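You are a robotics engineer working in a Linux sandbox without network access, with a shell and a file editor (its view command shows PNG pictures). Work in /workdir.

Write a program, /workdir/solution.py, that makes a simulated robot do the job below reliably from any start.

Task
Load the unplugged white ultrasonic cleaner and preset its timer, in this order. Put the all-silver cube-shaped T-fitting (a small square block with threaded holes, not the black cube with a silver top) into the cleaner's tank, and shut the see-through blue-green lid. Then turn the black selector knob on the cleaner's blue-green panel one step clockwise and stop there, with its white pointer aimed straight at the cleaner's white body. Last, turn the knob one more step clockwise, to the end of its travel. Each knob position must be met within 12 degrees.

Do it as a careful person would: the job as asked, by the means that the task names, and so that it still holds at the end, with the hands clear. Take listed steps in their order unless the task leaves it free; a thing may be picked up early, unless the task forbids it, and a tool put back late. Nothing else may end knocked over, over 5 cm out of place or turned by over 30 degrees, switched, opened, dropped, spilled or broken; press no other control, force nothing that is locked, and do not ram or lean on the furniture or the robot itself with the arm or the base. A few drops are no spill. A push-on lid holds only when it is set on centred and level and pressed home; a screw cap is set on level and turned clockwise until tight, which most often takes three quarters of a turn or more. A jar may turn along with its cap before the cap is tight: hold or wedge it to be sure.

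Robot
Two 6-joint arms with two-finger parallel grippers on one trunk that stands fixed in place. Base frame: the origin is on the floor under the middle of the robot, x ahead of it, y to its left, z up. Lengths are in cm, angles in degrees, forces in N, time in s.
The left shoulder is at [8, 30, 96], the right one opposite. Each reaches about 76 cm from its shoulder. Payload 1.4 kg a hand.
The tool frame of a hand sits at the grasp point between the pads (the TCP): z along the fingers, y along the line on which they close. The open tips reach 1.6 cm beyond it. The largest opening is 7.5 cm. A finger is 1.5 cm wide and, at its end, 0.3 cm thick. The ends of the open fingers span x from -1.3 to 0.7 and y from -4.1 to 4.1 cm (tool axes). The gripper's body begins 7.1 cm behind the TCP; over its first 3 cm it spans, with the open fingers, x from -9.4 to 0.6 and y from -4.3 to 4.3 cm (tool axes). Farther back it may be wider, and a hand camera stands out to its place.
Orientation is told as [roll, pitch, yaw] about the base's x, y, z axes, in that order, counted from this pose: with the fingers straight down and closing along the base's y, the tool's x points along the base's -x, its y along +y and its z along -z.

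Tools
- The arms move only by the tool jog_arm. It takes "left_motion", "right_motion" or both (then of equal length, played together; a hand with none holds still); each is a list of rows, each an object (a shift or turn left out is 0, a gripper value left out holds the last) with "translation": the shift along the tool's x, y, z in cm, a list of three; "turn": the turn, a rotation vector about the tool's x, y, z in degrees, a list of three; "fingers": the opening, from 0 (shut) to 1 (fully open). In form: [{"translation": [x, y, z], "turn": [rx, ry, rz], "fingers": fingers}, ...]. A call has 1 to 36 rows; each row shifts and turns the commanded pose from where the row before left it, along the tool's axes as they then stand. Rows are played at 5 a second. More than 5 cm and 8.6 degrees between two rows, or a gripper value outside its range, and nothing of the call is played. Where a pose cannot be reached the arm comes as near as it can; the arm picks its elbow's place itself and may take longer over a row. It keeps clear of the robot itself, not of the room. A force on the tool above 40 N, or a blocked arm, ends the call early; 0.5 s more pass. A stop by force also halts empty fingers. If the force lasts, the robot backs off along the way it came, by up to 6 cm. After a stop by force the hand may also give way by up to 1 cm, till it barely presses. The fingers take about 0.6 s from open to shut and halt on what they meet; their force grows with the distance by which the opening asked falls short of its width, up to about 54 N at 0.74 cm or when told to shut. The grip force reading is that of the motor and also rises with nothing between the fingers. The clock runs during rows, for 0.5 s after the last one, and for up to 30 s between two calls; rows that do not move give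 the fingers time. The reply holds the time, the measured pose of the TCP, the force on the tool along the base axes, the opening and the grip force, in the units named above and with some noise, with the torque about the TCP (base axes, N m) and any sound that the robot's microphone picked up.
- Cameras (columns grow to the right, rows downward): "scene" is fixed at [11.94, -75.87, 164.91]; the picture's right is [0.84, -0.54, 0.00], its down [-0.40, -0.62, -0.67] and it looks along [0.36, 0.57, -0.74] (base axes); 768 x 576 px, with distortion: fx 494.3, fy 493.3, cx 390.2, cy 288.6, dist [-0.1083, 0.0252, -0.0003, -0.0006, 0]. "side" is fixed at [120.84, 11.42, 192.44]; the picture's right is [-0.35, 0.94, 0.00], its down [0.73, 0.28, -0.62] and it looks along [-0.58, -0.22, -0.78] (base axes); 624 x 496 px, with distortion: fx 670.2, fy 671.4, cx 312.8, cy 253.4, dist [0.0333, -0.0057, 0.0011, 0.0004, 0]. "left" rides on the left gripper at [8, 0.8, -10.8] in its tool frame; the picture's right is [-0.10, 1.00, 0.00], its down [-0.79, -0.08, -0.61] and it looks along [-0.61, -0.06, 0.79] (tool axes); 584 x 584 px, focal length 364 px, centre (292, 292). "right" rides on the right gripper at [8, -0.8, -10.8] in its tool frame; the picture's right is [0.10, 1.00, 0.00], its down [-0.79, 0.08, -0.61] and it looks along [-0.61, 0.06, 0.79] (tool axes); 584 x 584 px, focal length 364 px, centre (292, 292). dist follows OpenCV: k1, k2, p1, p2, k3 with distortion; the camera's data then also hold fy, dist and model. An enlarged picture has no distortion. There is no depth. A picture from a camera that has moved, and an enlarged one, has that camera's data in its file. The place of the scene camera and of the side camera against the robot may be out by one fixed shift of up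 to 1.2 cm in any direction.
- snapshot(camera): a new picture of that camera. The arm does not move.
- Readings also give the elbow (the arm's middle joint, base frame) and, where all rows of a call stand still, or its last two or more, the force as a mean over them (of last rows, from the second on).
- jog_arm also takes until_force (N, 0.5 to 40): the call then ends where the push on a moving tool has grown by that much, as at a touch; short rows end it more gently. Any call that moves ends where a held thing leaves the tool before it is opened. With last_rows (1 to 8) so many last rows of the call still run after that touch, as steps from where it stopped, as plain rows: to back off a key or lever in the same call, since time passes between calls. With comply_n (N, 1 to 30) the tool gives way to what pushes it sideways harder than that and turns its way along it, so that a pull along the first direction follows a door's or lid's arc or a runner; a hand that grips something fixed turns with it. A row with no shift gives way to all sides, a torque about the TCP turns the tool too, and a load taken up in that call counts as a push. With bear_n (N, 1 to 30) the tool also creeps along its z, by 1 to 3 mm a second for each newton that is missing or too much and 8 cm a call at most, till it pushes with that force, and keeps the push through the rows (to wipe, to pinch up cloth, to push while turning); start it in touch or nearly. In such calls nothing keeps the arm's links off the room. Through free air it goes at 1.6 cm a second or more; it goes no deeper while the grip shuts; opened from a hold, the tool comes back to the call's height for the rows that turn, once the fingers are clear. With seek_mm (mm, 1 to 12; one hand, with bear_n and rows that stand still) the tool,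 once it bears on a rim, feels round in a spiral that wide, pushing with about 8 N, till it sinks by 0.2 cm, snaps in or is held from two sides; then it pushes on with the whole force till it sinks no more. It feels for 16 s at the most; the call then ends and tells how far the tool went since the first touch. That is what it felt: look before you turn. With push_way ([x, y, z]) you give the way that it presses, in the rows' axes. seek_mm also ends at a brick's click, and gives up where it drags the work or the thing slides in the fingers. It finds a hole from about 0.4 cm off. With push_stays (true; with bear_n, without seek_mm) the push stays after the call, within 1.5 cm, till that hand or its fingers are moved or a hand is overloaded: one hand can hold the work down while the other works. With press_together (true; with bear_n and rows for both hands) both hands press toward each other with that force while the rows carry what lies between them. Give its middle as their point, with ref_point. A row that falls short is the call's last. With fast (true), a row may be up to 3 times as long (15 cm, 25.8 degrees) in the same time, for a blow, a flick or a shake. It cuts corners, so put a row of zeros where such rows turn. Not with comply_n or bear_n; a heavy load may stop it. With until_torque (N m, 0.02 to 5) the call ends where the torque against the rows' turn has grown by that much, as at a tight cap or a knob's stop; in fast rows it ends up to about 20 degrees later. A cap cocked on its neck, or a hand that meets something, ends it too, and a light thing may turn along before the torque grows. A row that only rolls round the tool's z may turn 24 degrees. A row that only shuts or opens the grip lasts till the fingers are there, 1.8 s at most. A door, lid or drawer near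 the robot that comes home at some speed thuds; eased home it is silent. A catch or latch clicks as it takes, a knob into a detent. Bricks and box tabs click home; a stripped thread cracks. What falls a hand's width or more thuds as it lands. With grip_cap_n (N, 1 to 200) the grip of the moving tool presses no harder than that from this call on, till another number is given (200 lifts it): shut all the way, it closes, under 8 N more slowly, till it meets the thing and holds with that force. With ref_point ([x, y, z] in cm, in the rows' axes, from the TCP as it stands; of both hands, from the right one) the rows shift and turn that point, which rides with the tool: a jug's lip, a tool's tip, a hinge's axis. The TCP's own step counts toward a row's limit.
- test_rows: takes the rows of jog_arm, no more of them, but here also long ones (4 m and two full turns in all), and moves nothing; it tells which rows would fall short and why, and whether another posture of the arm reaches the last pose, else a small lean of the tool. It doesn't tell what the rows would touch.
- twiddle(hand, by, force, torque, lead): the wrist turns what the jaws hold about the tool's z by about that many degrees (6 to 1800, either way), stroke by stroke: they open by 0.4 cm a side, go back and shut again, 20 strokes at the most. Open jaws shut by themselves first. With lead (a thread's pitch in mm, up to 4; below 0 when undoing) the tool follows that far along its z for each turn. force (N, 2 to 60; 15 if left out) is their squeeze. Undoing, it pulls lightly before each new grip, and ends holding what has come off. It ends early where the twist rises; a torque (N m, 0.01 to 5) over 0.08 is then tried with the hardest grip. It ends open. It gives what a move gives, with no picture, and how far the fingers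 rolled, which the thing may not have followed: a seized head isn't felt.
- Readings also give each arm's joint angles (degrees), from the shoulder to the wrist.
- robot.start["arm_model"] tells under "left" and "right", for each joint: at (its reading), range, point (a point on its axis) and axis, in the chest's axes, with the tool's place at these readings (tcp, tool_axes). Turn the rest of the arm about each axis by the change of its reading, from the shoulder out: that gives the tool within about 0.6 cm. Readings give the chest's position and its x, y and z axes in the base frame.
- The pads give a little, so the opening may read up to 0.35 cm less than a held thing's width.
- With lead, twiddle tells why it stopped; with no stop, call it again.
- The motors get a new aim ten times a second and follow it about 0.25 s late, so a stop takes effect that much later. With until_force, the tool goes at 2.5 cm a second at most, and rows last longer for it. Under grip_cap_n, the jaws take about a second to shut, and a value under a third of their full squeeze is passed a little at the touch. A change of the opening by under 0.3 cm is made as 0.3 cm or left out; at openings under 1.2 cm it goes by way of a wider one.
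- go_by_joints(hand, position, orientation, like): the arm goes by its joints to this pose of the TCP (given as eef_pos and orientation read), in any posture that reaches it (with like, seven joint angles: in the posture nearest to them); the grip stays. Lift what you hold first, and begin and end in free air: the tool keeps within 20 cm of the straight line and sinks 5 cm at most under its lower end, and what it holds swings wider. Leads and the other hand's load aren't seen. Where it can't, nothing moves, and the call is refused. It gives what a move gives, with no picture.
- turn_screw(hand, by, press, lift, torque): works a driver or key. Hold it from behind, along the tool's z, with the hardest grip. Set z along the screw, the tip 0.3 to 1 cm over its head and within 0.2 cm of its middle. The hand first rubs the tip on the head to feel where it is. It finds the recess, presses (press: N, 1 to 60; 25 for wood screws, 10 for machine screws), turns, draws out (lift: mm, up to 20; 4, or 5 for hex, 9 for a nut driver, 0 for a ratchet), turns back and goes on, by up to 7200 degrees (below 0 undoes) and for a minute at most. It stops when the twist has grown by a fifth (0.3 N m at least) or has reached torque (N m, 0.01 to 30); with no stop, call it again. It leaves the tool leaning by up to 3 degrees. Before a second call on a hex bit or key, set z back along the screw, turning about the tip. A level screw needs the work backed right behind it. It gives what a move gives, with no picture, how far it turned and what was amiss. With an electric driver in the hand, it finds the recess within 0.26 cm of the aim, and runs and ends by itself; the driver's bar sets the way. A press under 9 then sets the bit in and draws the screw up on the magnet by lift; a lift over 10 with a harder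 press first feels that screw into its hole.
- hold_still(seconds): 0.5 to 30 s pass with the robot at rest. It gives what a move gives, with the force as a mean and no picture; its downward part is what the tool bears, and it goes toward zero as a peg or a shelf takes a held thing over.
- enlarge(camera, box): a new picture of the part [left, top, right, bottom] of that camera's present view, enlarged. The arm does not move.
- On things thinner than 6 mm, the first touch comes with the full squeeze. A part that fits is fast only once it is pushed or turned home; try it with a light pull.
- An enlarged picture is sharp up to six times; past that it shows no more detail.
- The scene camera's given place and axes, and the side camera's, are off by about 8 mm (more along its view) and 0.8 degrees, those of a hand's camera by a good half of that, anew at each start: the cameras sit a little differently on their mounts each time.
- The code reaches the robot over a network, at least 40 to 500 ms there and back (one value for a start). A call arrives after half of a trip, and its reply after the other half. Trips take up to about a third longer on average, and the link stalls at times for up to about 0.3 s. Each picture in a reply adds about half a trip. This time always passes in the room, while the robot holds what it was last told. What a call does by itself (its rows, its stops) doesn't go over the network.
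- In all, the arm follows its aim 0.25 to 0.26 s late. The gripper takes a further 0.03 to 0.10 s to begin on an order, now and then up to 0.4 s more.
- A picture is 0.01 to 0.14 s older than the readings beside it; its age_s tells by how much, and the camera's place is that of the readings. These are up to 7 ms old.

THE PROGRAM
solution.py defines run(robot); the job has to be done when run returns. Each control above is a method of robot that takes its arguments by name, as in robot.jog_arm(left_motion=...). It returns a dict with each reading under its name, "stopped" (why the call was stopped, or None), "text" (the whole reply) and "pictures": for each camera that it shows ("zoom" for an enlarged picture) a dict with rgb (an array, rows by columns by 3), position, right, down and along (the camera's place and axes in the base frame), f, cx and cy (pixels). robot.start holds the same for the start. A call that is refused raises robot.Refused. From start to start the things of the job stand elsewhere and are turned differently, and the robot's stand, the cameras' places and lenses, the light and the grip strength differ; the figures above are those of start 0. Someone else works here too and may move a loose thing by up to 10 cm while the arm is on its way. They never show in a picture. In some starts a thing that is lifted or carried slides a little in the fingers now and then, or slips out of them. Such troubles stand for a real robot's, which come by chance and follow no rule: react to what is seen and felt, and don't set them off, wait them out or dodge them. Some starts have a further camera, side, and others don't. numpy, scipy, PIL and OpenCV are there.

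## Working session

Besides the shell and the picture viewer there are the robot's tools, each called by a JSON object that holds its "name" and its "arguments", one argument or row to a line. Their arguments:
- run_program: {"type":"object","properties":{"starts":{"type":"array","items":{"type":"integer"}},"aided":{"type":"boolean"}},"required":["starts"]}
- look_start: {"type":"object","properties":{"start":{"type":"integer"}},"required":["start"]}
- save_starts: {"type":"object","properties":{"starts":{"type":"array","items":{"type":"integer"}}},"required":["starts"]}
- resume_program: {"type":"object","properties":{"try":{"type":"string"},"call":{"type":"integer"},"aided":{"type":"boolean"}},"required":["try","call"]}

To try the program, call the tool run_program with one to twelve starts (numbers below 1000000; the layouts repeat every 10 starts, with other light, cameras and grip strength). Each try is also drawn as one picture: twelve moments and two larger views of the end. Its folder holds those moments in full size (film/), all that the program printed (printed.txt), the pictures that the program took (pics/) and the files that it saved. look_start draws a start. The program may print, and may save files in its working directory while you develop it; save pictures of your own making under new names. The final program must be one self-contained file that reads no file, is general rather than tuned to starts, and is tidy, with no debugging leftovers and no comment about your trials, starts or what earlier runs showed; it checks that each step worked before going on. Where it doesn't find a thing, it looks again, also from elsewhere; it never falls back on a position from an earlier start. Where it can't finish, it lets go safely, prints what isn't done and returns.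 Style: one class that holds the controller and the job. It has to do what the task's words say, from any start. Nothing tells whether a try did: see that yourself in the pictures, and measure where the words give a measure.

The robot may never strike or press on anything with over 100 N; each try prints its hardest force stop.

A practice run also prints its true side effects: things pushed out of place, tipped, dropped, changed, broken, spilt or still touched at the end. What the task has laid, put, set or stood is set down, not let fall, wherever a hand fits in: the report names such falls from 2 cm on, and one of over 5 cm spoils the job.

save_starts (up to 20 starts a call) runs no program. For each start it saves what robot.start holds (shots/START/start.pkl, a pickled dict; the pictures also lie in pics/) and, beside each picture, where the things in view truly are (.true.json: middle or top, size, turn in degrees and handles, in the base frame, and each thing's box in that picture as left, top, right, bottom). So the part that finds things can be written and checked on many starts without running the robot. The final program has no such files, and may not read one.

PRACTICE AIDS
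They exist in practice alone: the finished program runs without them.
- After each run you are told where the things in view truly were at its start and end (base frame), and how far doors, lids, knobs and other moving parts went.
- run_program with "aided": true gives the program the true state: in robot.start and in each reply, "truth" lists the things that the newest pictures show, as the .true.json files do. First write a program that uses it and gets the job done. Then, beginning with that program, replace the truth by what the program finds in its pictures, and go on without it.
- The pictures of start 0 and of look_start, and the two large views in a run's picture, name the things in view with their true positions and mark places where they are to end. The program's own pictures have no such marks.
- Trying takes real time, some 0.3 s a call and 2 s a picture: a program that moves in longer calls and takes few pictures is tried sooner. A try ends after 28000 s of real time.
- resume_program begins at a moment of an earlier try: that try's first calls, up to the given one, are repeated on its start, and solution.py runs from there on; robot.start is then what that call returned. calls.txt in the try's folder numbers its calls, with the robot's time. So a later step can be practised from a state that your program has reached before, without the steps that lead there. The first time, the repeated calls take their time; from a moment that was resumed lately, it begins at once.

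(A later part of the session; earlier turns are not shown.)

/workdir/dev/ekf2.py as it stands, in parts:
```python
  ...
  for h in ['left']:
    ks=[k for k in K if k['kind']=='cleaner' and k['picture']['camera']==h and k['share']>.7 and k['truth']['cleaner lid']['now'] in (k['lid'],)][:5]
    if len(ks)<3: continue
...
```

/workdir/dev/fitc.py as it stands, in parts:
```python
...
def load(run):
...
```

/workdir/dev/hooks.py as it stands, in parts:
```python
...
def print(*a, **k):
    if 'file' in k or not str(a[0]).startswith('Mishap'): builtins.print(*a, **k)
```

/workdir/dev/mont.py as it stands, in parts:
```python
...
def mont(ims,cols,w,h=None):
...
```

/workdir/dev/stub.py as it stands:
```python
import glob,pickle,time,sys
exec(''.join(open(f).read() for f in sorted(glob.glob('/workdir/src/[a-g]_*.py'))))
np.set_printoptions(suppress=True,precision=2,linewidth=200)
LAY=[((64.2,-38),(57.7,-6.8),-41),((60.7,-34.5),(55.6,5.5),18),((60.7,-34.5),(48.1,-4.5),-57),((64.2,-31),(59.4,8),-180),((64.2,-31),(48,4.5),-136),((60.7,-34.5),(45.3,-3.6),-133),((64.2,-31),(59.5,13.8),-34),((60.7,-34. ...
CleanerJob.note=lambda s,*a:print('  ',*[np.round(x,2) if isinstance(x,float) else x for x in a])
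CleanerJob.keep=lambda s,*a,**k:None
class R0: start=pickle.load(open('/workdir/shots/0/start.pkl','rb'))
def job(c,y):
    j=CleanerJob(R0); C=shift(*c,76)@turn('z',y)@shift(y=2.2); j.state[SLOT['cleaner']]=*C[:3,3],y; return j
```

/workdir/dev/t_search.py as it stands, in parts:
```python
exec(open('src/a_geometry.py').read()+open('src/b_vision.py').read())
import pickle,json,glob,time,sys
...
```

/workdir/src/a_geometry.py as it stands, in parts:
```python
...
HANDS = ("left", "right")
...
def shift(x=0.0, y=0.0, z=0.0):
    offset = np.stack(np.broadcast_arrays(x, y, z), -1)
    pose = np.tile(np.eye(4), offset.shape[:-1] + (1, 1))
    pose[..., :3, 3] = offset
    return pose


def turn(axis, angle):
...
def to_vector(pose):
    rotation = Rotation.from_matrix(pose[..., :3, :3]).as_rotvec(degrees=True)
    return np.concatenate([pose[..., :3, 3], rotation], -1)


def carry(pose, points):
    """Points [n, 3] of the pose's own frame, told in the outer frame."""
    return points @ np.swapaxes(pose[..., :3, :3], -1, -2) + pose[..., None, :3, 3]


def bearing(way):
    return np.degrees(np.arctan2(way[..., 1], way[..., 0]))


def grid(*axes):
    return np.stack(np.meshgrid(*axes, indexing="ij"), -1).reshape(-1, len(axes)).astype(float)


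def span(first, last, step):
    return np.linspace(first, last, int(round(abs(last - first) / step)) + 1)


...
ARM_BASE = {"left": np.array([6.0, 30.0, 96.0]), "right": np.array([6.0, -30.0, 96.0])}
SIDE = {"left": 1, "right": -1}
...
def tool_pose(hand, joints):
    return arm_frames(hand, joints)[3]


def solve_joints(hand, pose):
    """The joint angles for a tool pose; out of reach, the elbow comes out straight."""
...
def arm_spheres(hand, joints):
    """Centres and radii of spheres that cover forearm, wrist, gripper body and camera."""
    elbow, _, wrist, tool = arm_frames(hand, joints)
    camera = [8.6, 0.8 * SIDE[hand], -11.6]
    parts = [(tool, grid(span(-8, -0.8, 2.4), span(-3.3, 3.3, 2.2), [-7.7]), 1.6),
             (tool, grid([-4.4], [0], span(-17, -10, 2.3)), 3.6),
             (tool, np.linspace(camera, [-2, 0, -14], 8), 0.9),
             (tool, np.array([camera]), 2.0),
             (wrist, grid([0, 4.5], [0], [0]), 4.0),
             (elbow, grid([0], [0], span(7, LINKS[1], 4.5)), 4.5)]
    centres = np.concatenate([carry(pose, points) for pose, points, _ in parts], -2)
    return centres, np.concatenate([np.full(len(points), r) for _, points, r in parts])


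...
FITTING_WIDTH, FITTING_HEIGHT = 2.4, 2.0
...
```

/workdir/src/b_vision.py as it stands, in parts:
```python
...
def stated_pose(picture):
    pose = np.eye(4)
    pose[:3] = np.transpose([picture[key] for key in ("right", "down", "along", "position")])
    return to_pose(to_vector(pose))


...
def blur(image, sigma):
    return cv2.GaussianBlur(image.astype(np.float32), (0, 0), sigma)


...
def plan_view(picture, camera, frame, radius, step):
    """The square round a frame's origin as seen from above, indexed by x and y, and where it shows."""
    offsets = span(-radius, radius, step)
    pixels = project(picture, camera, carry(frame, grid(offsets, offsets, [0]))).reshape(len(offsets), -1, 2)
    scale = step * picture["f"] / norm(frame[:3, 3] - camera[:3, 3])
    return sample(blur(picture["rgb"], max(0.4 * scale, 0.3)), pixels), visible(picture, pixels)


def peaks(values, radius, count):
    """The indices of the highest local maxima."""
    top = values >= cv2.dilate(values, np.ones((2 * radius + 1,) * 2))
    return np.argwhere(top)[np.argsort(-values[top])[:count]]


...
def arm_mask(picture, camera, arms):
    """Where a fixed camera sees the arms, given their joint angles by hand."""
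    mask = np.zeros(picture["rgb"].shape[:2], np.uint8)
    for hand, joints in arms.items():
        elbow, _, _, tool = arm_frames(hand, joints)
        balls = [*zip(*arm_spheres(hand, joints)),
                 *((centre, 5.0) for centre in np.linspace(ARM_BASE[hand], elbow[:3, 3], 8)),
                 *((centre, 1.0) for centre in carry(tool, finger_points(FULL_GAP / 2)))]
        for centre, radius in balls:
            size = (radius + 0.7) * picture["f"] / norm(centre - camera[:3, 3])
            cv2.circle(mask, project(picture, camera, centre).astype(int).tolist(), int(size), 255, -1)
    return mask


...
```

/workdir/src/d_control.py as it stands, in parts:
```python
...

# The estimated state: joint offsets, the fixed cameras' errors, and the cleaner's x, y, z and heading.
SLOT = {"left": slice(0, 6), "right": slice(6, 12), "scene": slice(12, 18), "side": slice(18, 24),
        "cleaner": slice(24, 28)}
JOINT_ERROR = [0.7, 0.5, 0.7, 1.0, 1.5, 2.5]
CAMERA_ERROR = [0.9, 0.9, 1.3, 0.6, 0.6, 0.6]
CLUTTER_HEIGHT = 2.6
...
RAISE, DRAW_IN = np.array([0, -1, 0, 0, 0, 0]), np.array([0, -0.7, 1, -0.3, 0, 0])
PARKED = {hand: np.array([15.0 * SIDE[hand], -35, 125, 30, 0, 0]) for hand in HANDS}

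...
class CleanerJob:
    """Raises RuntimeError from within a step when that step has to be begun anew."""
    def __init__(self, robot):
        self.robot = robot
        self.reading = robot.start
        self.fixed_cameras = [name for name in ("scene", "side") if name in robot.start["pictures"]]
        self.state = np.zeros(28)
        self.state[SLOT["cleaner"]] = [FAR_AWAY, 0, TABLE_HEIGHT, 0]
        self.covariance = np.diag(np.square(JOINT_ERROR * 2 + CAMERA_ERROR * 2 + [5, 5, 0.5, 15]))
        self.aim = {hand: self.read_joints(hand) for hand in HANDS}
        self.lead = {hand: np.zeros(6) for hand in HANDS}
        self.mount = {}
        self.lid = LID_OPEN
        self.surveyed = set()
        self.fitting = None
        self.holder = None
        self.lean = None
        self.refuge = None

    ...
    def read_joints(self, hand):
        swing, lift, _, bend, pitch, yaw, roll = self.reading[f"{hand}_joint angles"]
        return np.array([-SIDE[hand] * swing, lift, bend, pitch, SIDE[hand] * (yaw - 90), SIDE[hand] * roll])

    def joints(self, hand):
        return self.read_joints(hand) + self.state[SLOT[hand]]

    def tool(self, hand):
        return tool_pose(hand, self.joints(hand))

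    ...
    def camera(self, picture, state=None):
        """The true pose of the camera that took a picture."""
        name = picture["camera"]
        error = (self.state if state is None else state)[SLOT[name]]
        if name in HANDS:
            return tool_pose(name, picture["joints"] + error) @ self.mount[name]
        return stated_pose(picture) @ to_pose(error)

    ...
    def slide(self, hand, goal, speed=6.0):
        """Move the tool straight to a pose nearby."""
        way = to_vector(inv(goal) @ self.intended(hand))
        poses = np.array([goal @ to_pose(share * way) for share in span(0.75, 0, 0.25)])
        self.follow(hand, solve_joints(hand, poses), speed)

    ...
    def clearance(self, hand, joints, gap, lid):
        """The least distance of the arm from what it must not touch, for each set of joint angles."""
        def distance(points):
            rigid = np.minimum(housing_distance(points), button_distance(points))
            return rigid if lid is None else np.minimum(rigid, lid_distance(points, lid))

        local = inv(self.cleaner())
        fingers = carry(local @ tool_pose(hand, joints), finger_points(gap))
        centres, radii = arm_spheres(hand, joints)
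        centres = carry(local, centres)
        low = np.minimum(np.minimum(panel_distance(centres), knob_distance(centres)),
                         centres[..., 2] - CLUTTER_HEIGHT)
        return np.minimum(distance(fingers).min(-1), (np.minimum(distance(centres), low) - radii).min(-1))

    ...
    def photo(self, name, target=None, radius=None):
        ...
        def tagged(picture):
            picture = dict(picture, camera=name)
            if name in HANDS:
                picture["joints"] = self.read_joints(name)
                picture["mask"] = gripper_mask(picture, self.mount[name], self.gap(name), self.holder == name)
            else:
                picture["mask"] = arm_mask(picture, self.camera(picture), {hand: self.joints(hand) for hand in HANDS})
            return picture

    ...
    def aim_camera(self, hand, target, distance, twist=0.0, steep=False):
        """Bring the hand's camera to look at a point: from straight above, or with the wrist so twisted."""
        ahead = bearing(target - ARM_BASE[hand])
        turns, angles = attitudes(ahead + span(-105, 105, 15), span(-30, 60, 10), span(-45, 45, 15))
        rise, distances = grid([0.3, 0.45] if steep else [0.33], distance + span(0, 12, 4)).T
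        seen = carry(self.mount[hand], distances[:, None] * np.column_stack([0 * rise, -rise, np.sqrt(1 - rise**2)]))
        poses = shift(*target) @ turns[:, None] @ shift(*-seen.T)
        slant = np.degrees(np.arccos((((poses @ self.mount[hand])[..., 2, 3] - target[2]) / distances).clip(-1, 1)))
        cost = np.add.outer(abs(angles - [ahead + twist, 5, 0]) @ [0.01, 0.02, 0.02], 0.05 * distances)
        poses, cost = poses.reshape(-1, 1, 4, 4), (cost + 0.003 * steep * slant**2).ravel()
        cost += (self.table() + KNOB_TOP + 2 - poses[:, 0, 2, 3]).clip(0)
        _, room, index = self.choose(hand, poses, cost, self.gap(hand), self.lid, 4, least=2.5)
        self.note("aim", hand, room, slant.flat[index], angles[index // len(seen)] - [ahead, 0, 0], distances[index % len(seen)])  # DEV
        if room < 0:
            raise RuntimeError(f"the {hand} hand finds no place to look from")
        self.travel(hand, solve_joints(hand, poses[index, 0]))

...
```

```bash
cd /workdir && cat > dev/ekf4.py <<'EOF'
exec(open('dev/stub.py').read())
for r,h,w in (('2','left',[0,0,0,-5,-2.6,2]),('16','left',[0,0,0,4.4,.8,0])):
    K=pickle.load(open('runs/011_start'+r+'/kept.pkl','rb'))
    ks=[k for k in K if k['kind']=='cleaner' and k['picture']['camera']==h and k['share']>.72]
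    k=ks[0]; M=inv(tool_pose(h,k['picture']['joints']+k['state'][SLOT[h]]))@k['pose']
    st=pickle.load(open(f'shots/{r}/start.pkl','rb')); R0.start=st; q=CleanerJob(R0).read_joints(h); print('start',q,(tool_pose(h,q+w)-tool_pose(h,q))[:3,3])
    for k in sorted(ks,key=lambda k:k['picture']['joints'][2]):
        t=k['truth']['ultrasonic cleaner']; C=shift(*t['centre'][:2],76)@turn('z',t['yaw'])@shift(y=2.2); q=k['picture']['joints']
        T=C@k['camera']@inv(M); T0=tool_pose(h,q); Z=turn('z',-q[0])[:3,:3]
        print(q.round(),'dTCP(rad)',Z@(T-T0)[:3,3],'rest(rad)',Z@(T-tool_pose(h,q+w))[:3,3],'dq',solve_joints(h,T)-q)
EOF
python3 dev/ekf4.py
```

```text
start [ 0.2 26.5 92.4 61.1 -0.7 -0.3] [ 2.11 -0.9  -0.26]
[-67.  59.  46.  81.  46. -77.] dTCP(rad) [-0.26 -2.25 -1.6 ] rest(rad) [-1.49 -1.81 -0.73] dq [-2.58 -1.08  5.37 -4.5  -0.24  7.42]
[-38.  27.  56.  78.  -4. -18.] dTCP(rad) [-0.21 -1.43  0.52] rest(rad) [-2.24 -0.52  0.06] dq [-1.05 -6.09  8.64 -7.5  -1.39  3.6 ]
[ -2.  28.  63.  84. -47. -95.] dTCP(rad) [-0.52  0.29  0.96] rest(rad) [-2.18  0.93  0.28] dq [ 1.19 -5.64  7.34 -5.96 -2.24  1.02]
[ -6.  25.  70.  84. -46.  64.] dTCP(rad) [-0.72  0.37  0.86] rest(rad) [-2.2   0.79  0.2 ] dq [ 1.17 -5.79  7.39 -6.29 -2.25  1.22]
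[-52.  10.  75.  69.  14.  81.] dTCP(rad) [ 0.23 -2.1   1.05] rest(rad) [-1.83 -1.3   0.02] dq [-2.68 -3.44  3.61 -4.04 -0.51  4.89]
[-63.  10.  94.  57.  37. -27.] dTCP(rad) [ 0.18 -2.25 -0.2 ] rest(rad) [-1.72 -1.57  0.05] dq [-2.89 -2.58  2.73 -2.65 -0.85  5.91]
[-30. -11. 104.  50.  -2. -81.] dTCP(rad) [-0.82 -1.3   1.46] rest(rad) [-2.46 -0.51  0.35] dq [-1.71 -5.03  3.04 -3.18 -0.7   3.62]
[  4. -13. 128.  40. -49.  54.] dTCP(rad) [-0.95  0.63  1.43] rest(rad) [-2.01  1.05  0.29] dq [ 2.52 -4.79  2.28 -0.31 -3.18 -0.81]
[-37.   4. 129.  -2.  -5. -99.] dTCP(rad) [-0.95 -1.3   1.63] rest(rad) [-2.23 -0.55  0.13] dq [-1.36 -4.81  4.56 -4.66 -0.97  2.97]
[-66.  10. 129.  -5.  47. -70.] dTCP(rad) [-0.33 -1.9   0.2 ] rest(rad) [-1.8  -1.47 -0.19] dq [-2.89 -2.68  3.16 -2.94  0.28  4.68]
[-46.  -7. 130.   8.   8.  73.] dTCP(rad) [-0.63 -1.71  1.73] rest(rad) [-2.06 -0.9  -0.04] dq [-2.37 -4.7   3.77 -3.72  0.    3.52]
start [ 0.3 26.7 93.1 59.6 -0.3 -0.4] [-1.84  0.22  0.39]
[-41.  54.  40.  77.  42. -83.] dTCP(rad) [0.01 0.73 0.21] rest(rad) [1.31 0.6  0.12] dq [  0.58   5.36 -10.     7.53   1.34  -1.49]
[-20.  48.  41.  72.  18.  52.] dTCP(rad) [-0.68  0.03 -0.49] rest(rad) [ 1.17 -0.2  -0.18] dq [ -0.92   5.99 -10.46   9.07   3.05   1.2 ]
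[ 25.  35.  54.  83. -38. -94.] dTCP(rad) [-0.34 -0.37 -0.45] rest(rad) [ 1.43 -0.59 -0.17] dq [-0.49  4.83 -7.4   6.77  0.03  0.62]
[ 13.   8.  72.  73. -27.  24.] dTCP(rad) [-0.26  0.08 -0.61] rest(rad) [ 1.32 -0.12 -0.09] dq [-0.03  2.73 -2.82  4.19  0.53  0.44]
[-57.  24.  75.  84.  44.  98.] dTCP(rad) [-0.8   1.2  -0.28] rest(rad) [ 0.91  0.99 -0.5 ] dq [ 1.11  1.87 -1.24  2.8   1.92 -1.51]
[-23.  23.  85.  40.  10. -55.] dTCP(rad) [-0.45  0.78 -0.74] rest(rad) [ 1.23  0.56 -0.11] dq [ 0.72  2.86 -3.8   5.24  0.56 -0.82]
[ 28.  -4. 109.  52. -43. -49.] dTCP(rad) [-0.43 -0.51 -0.74] rest(rad) [ 1.18 -0.71 -0.25] dq [-0.98  2.32 -1.23  2.18  0.37  1.93]
[-49. -11. 120.  36.  48. -92.] dTCP(rad) [-0.15  0.87 -0.71] rest(rad) [ 0.94  0.76 -0.25] dq [ 1.44  1.86 -0.23  1.05  0.68 -2.63]
[ 15.  -8. 120.  37. -40.  97.] dTCP(rad) [ 0.2  -0.27 -0.94] rest(rad) [ 1.28 -0.41 -0.09] dq [-0.67  2.75 -1.84  2.7   0.64  0.75]
[-38.  12. 124.  -5.  45.  16.] dTCP(rad) [-0.39  1.18 -1.3 ] rest(rad) [ 1.01  1.01 -0.51] dq [ 1.6   2.44 -1.21  1.51 -0.43 -2.42]
[-24. -14. 127.  24.  18.  96.] dTCP(rad) [-0.22  0.6  -1.63] rest(rad) [ 1.19  0.36 -0.37] dq [ 0.74  2.81 -1.2   2.41  0.42 -1.16]
```

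```bash
cd /workdir && cat > dev/ekf5.py <<'EOF'
exec(open('dev/stub.py').read())
for r in sys.argv[1:]:
  K=pickle.load(open(r+'/kept.pkl','rb')); n=r.split('start')[1]; R0.start=pickle.load(open(f'shots/{n}/start.pkl','rb'))
  for h in HANDS:
    ks=[k for k in K if k['kind']=='cleaner' and k['picture']['camera']==h and k['share']>.72 and k['truth']['cleaner lid']['now']==105]
    if len(ks)<3: continue
    k=ks[0]; M=inv(tool_pose(h,k['picture']['joints']+k['state'][SLOT[h]]))@k['pose']; S=np.array([.4,.4,.4,4,4,4,2,2,2,.3])
    def f(x):
        o=[]; X=x*S
        for k in ks:
            t=k['truth']['ultrasonic cleaner']; C=shift(*t['centre'][:2],76)@turn('z',t['yaw']+X[9])@shift(y=2.2)
            o.append(to_vector(inv(C)@shift(*X[6:9])@tool_pose(h,k['picture']['joints']+X[:6])@M@inv(k['camera']))/np.repeat([.1,.25],3))
        return np.concatenate(o+[x])
    s=least_squares(f,np.zeros(10)); X=s.x*S; q=CleanerJob(R0).read_joints(h); q1=np.array([0,26.6,93,60,0,0])
    print(n,h[0],len(ks),np.sqrt((s.fun[:-10]**2).mean()).round(2),X[:6],q.round(),*[X[6:9]+(tool_pose(h,a+X[:6])-tool_pose(h,a))[:3,3] for a in (q,q1)])
EOF
python3 dev/ekf5.py runs/010_* runs/011_*
```

```text
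10 r 3 0.65 [-0.13  0.05  0.15  0.67 -0.02 -2.62] [-45.  26.  93.  60.  -0.  45.] [-0.38  0.13 -0.03] [-0.42 -0.16 -0.01]
11 r 3 0.59 [-0.18  0.03  0.03  3.2  -0.61 -0.93] [-36.  28.  90.  61.  -0.  36.] [-0.18  0.62  0.  ] [-0.26 -0.23  0.03]
13 r 3 0.63 [-0.24  0.12  0.14  1.    0.92 -3.3 ] [ 0. 27. 93. 60. -0.  0.] [-0.24  0.2  -0.01] [-0.24  0.2  -0.01]
14 r 3 0.52 [ 0.17 -0.04 -0.01 -3.92 -1.74  0.35] [-0. 27. 93. 60.  0.  0.] [-0.27 -0.24  0.06] [-0.27 -0.23  0.09]
15 r 3 1.09 [-0.04 -0.06 -0.01  1.7  -0.87  1.68] [-46.  27.  92.  60.  -1.  46.] [-0.56  0.46 -0.1 ] [-0.58 -0.13 -0.11]
16 l 4 1.21 [ 0.06  0.38  0.1   4.01  1.13 -0.2 ] [ 0. 27. 93. 60. -0. -0.] [-0.67  0.09  0.23] [-0.67  0.1   0.24]
16 r 3 0.72 [ 0.17 -0.05 -0.02  3.5  -0.94  1.05] [-0. 27. 93. 60. -0.  0.] [-0.48 -0.38 -0.31] [-0.48 -0.38 -0.31]
17 r 3 0.49 [ 0.05  0.02 -0.02  1.21 -0.77 -1.47] [-42.  27.  92.  60.  -0.  42.] [-0.41  0.29  0.  ] [-0.41 -0.1  -0.01]
18 l 4 1.01 [-0.29  0.43  0.11 -3.11  0.48  2.48] [ 0. 26. 93. 61. -0. -0.] [-0.42 -0.05 -0.01] [-0.42 -0.06  0.  ]
18 r 3 0.51 [-0.09 -0.07  0.06  2.5  -0.26  1.06] [ 0. 27. 93. 60.  0.  0.] [-0.47 -0.14 -0.25] [-0.47 -0.14 -0.25]
19 r 3 0.56 [-0.22  0.19  0.02  0.3   1.34  2.57] [-41.  28.  92.  60.  -0.  40.] [-0.22 -0.05 -0.02] [-0.42 -0.09  0.06]
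16 l 11 1.88 [ 0.04 -0.4   0.53  4.3   0.77 -0.15] [ 0. 27. 93. 60. -0. -0.] [-0.38  0.08  0.42] [-0.38  0.1   0.42]
16 r 11 1.43 [ 0.   -0.28  0.15  3.71 -0.88  0.54] [-0. 27. 93. 60. -0.  0.] [-0.49 -0.11 -0.2 ] [-0.49 -0.11 -0.2 ]
2 l 11 1.68 [ 0.57  0.45 -0.24 -4.99 -2.53  1.65] [ 0. 26. 92. 61. -1. -0.] [-0.16  0.27 -0.17] [-0.16  0.27 -0.17]
2 r 12 0.81 [-0.11 -0.35  0.22  0.67  0.17  3.26] [-44.  27.  92.  60.  -0.  44.] [-0.23  0.01 -0.03] [-0.31 -0.24 -0.01]
```

```bash
cd /workdir && python3 - <<'EOF'
import re
s=open('src/a_geometry.py').read()
s=s.replace('(hand, joints)','(base, joints)').replace('solve_joints(hand,','solve_joints(base,').replace('ARM_BASE[hand]','base')
s=s.replace('''    camera = [8.6, 0.8 * SIDE[hand], -11.6]
''','').replace("np.linspace(camera, [-2, 0, -14], 8), 0.9","np.linspace([8.6, 0, -11.6], [-2, 0, -14], 8), 1.2").replace("np.array([camera]), 2.0","grid([8.6], [-0.8, 0.8], [-11.6]), 1.9")
open('src/a_geometry.py','w').write(s)
s=open('src/b_vision.py').read()
s=s.replace("given their joint angles by hand","each given by its base and joint angles").replace("for hand, joints in arms.items():","for base, joints in arms:").replace('(hand, joints)','(base, joints)').replace('ARM_BASE[hand]','base')
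open('src/b_vision.py','w').write(s)
for f in ('src/d_control.py','src/e_plans.py','src/g_steps.py'):
    s=open(f).read()
    s=s.replace('solve_joints(','self.solve(').replace('tool_pose(hand,','tool_pose(self.base(hand),').replace('arm_spheres(hand,','arm_spheres(self.base(hand),')
    open(f,'w').write(s)
s=open('src/d_control.py').read()
a=s.index('# The estimated state'); b=s.index('CAMERA_ERROR')
s=s[:a]+'''# The estimated state: each arm's joint offsets and its fingertips' error in the resting posture,
# the fixed cameras' errors, and the cleaner's x, y, z and heading.
SLOT = {"left": slice(0, 6), "left tips": slice(6, 9), "right": slice(9, 15), "right tips": slice(15, 18),
        "scene": slice(18, 24), "side": slice(24, 30), "cleaner": slice(30, 34)}
ARM_ERROR = [0.35, 0.4, 0.4, 3.0, 2.0, 2.5, 0.4, 0.3, 0.3]
'''+s[b:]
s=s.replace('np.zeros(28)','np.zeros(34)').replace('JOINT_ERROR','ARM_ERROR')
s=s.replace("PARKED = {","RESTING = np.array([0, 26.6, 93, 60, 0, 0])\nPARKED = {")
s=s.replace('''    def tool(self, hand):''','''    def base(self, hand, state=None):
        state = self.state if state is None else state
        read, true = tool_pose(ARM_BASE[hand], np.array([RESTING, RESTING + state[SLOT[hand]]]))[:, :3, 3]
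        return ARM_BASE[hand] + read - true + state[SLOT[f"{hand} tips"]]

    def solve(self, hand, poses):
        return solve_joints(self.base(hand), poses)

    def tool(self, hand):''')
s=s.replace('tool_pose(name, picture','tool_pose(self.base(name, state), picture')
s=s.replace('''                picture["mask"] = arm_mask(picture, self.camera(picture), {hand: self.joints(hand) for hand in HANDS})''','''                arms = [(self.base(hand), self.joints(hand)) for hand in HANDS]
                picture["mask"] = arm_mask(picture, self.camera(picture), arms)''')
open('src/d_control.py','w').write(s)
EOF
cat > dev/tv.py <<'EOF'
exec(open('dev/stub.py').read()); sys.path.insert(0,'dev'); from mont import mont
rows=[[],[],[],[],[]]
for r in sorted(glob.glob('runs/010_*'))+['runs/008_start2']:
    K=pickle.load(open(r+'/kept.pkl','rb'))
    for row,(kind,cam) in zip(rows,(('tee','scene'),('tee','side'),('whole','right'),('tee','right'),('near','right'))):
        k=[k for k in K if k['kind']==kind and k['picture']['camera']==cam][0]; t=k['truth']['tee fitting']
        v,_=plan_view(k['picture'],k['pose'],shift(*t['centre'][:2],78)@turn('z',t['yaw']),4.5,.055); row.append(v[...,::-1].clip(0,255).astype(np.uint8))
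cv2.imwrite('dev/m0.png',mont(sum(rows,[]),10,164))
EOF
python3 dev/tv.py
```

```text
(no output)
```

View /workdir/dev/m0.png

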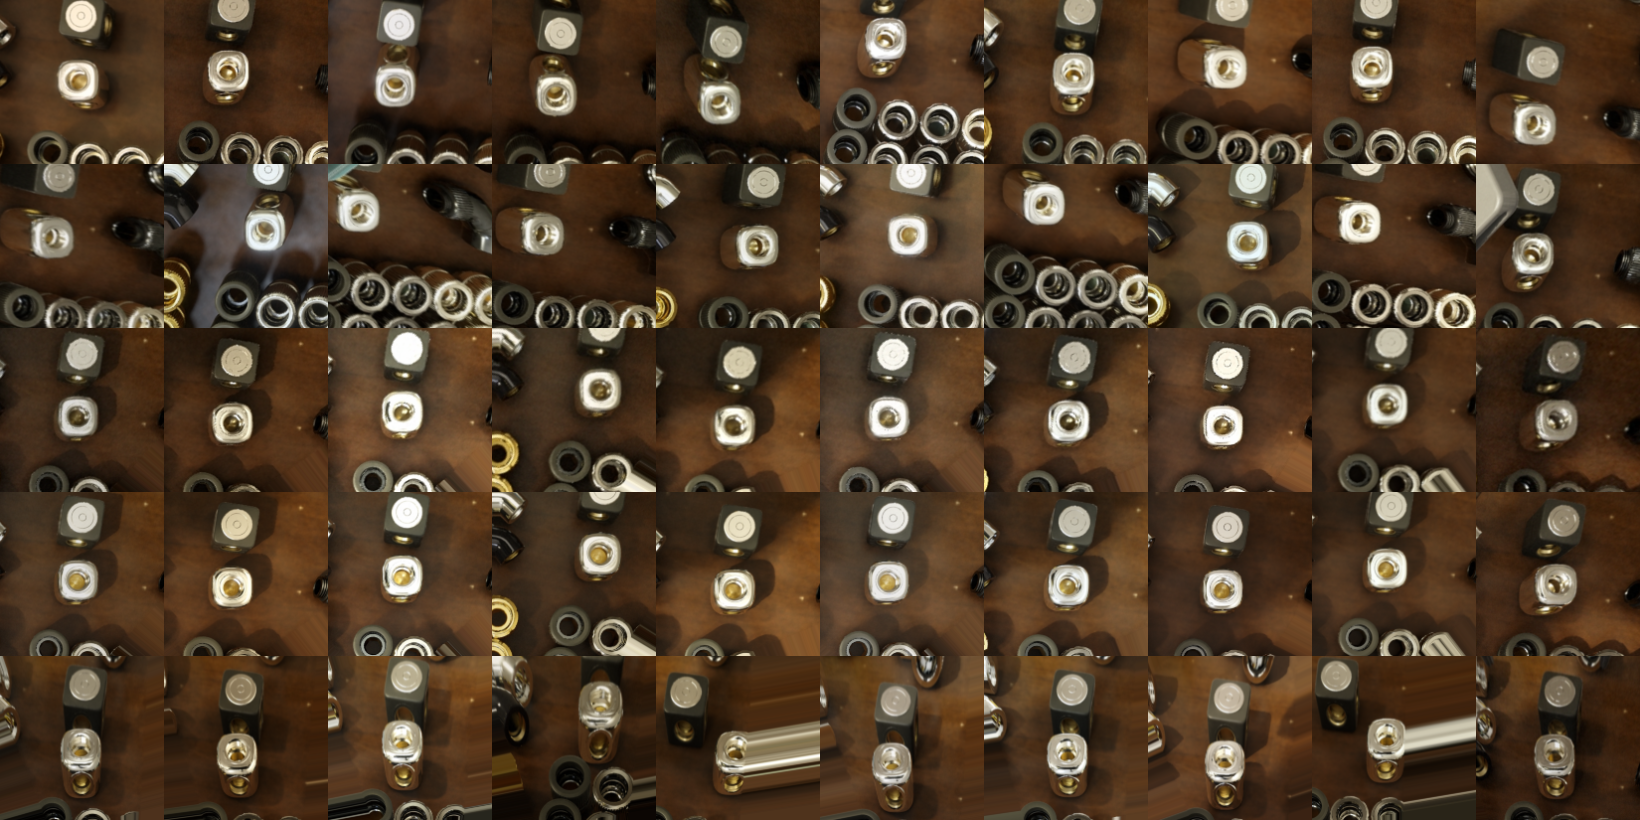

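```bash
cd /workdir && cat > src/c_fitting.py <<'EOF'
# ---------------------------------------------------------------- seeing the fitting
# Its sides mirror the table, but the face on top shows as a bright rounded rectangle.
# A face is told by its half sizes, its height over the table and the radius of its hole.

UPRIGHT = [((1.1, 1.1), FITTING_HEIGHT, 0.58)]
TUMBLED = UPRIGHT + [((1.1, 1.1), FITTING_HEIGHT, 0), ((1.05, 0.9), FITTING_WIDTH, 0.58), ((1.05, 0.9), FITTING_WIDTH, 0)]
Sighting = namedtuple("Sighting", "score pose face")


def face_pattern(half, hole, heading, step, power=4.0):
    offsets = span(-1.8, 1.8, step)
    points = carry(turn("z", -heading), grid(offsets, offsets, [0]))[:, :2].reshape(len(offsets), -1, 2)
    face = (0.5 + (1 - norm(points / half, power, axis=-1)) / 0.2).clip(0, 1)
    return (face - 0.55 * ((hole - norm(points, axis=-1)) / 0.15).clip(0, 1)).astype(np.float32)


def sight_fitting(picture, camera, centre, radius, faces, step=0.1, count=1):
    """The places within a radius of a point on the table that look most like the fitting."""
    found = []
    for face in faces:
        half, height, hole = face
        view, seen = plan_view(picture, camera, shift(*centre) @ shift(z=height - 0.1), radius + 1.8, step)
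        silver, rim = view.min(-1), round(1.8 / step)
        headings = np.arange(0, 90 if half[0] == half[1] else 180, 75 * step)
        scores = np.array([cv2.matchTemplate(silver, face_pattern(half, hole, heading, step), cv2.TM_CCOEFF_NORMED)
                           for heading in headings])
        contrast = np.sqrt((blur(silver**2, 1 / step) - blur(silver, 1 / step)**2).clip(0))
        seen = cv2.erode(seen.astype(np.uint8), np.ones((rim, rim)))
        best = scores.max(0) * (seen * (contrast / 15).clip(0, 1))[rim:-rim, rim:-rim]
        for i, j in peaks(best, rim // 2, count):
            place = centre + [i * step - radius, j * step - radius, 0]
            found.append(Sighting(best[i, j], shift(*place) @ turn("z", headings[scores[:, i, j].argmax()]), face))
    return sorted(found, key=lambda sighting: -sighting.score)[:count]


EOF
cat > dev/t_tee.py <<'EOF'
exec(open('dev/stub.py').read())
def rep(p,pose,t,c,rad,step,tol):
    S=sight_fitting(p,pose,np.array(c,float),rad,UPRIGHT,step,30); d=np.array([norm(s.pose[:2,3]-t['centre'][:2]) for s in S]); i=np.flatnonzero(d<tol)
    if not len(i): return 'MISS'
    i=i[0]; o=S[1 if i==0 else 0]
    return f"{i}:{S[i].score:.2f}/{o.score:.2f}({(bearing(S[i].pose[:,0])-t['yaw']+45)%90-45:.0f})"
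for c in ('scene','side'):
    o=[]
    for n in range(20):
        p=pickle.load(open(f'shots/{n}/start.pkl','rb'))['pictures'][c]; t0=time.time()
        o.append(rep(p,stated_pose(p),dict(centre=LAY[n%10][0],yaw=-127),[50,0,76],65,.2,2.6))
    print(c,*o,time.time()-t0)
for r in sorted(glob.glob('runs/010_*'))+['runs/008_start2']:
    K=pickle.load(open(r+'/kept.pkl','rb')); o=[]
    for kind,cam in (('whole','scene'),('whole','side'),('tee','scene'),('tee','side'),('whole','right'),('tee','right'),('near','right')):
        k=[k for k in K if k['kind']==kind and k['picture']['camera']==cam][0]; t=k['truth']['tee fitting']
        o.append(rep(k['picture'],k['pose'],t,*(([50,0,76],65,.2) if kind=='whole' else ([*t['centre'][:2],76],12,.1)),2.6))
    print(r[-2:],*o)
EOF
python3 dev/t_tee.py
```

```text
scene 0:0.90/0.77(7) 0:0.94/0.74(-8) MISS 0:0.94/0.85(-8) 0:0.96/0.72(7) 0:0.94/0.77(7) 0:0.95/0.73(7) 0:0.89/0.78(7) 11:0.62/0.78(7) 0:0.96/0.81(7) 0:0.93/0.76(7) 0:0.86/0.73(7) 0:0.93/0.80(7) 0:0.93/0.81(-8) 0:0.92/0.77(7) MISS 0:0.89/0.75(-8) 0:0.89/0.80(7) 0:0.94/0.84(7) 0:0.91/0.77(7) 0.20370769500732422
side 0:0.93/0.78(7) 0:0.91/0.78(7) 0:0.86/0.75(7) 0:0.92/0.78(7) 0:0.92/0.78(7) 0:0.88/0.75(7) 0:0.94/0.80(7) 0:0.95/0.79(-8) 0:0.91/0.76(7) 0:0.89/0.80(-8) 0:0.88/0.81(7) 0:0.93/0.77(7) 0:0.94/0.78(7) MISS 0:0.89/0.81(7) 0:0.95/0.78(7) 0:0.95/0.73(7) 0:0.94/0.82(7) 0:0.93/0.78(7) 0:0.96/0.80(7) 0.14741992950439453
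10 0:0.95/0.74(7) 0:0.89/0.80(7) 0:0.92/0.71(-0) 0:0.91/0.75(-0) 0:0.87/0.69(7) 0:0.89/0.69(-0) 0:0.87/0.73(-0)
11 0:0.90/0.74(7) 0:0.90/0.75(7) 0:0.88/0.75(-0) 0:0.90/0.75(-0) 0:0.87/0.70(7) 0:0.90/0.72(-0) 0:0.86/0.72(-0)
13 0:0.93/0.80(7) MISS 0:0.93/0.73(-0) MISS 0:0.92/0.75(7) 0:0.90/0.67(-0) 0:0.88/0.77(-0)
14 0:0.92/0.78(7) 0:0.89/0.76(7) 0:0.90/0.71(-0) 0:0.89/0.76(-0) 0:0.92/0.74(7) 0:0.92/0.69(-0) 0:0.82/0.76(30)
15 0:0.93/0.73(-8) 0:0.95/0.77(7) 0:0.91/0.68(-0) 0:0.92/0.72(7) 0:0.87/0.68(7) 0:0.89/0.66(-0) 1:0.28/0.69(-7)
16 0:0.88/0.76(-8) 0:0.95/0.78(7) 0:0.87/0.79(-0) 0:0.93/0.76(-0) 0:0.91/0.74(7) 0:0.93/0.68(-0) 0:0.87/0.73(-0)
17 0:0.90/0.81(7) 0:0.95/0.81(7) 0:0.90/0.78(-0) 0:0.96/0.71(-0) 0:0.88/0.76(7) 0:0.91/0.69(-0) 0:0.89/0.70(-0)
18 0:0.93/0.87(7) 0:0.92/0.79(7) 0:0.95/0.75(-0) 0:0.94/0.72(-0) 0:0.91/0.71(7) 0:0.91/0.64(-0) 0:0.89/0.73(-0)
19 0:0.93/0.77(7) 0:0.96/0.81(7) 0:0.91/0.77(-0) 0:0.95/0.71(-0) 0:0.92/0.72(7) 0:0.91/0.68(-0) 1:0.55/0.71(32)
t2 3:0.78/0.92(-23) 0:0.89/0.73(7) 1:0.74/0.92(-16) 0:0.84/0.58(-0) 0:0.86/0.70(22) 0:0.87/0.71(-0) 0:0.85/0.67(-0)
```

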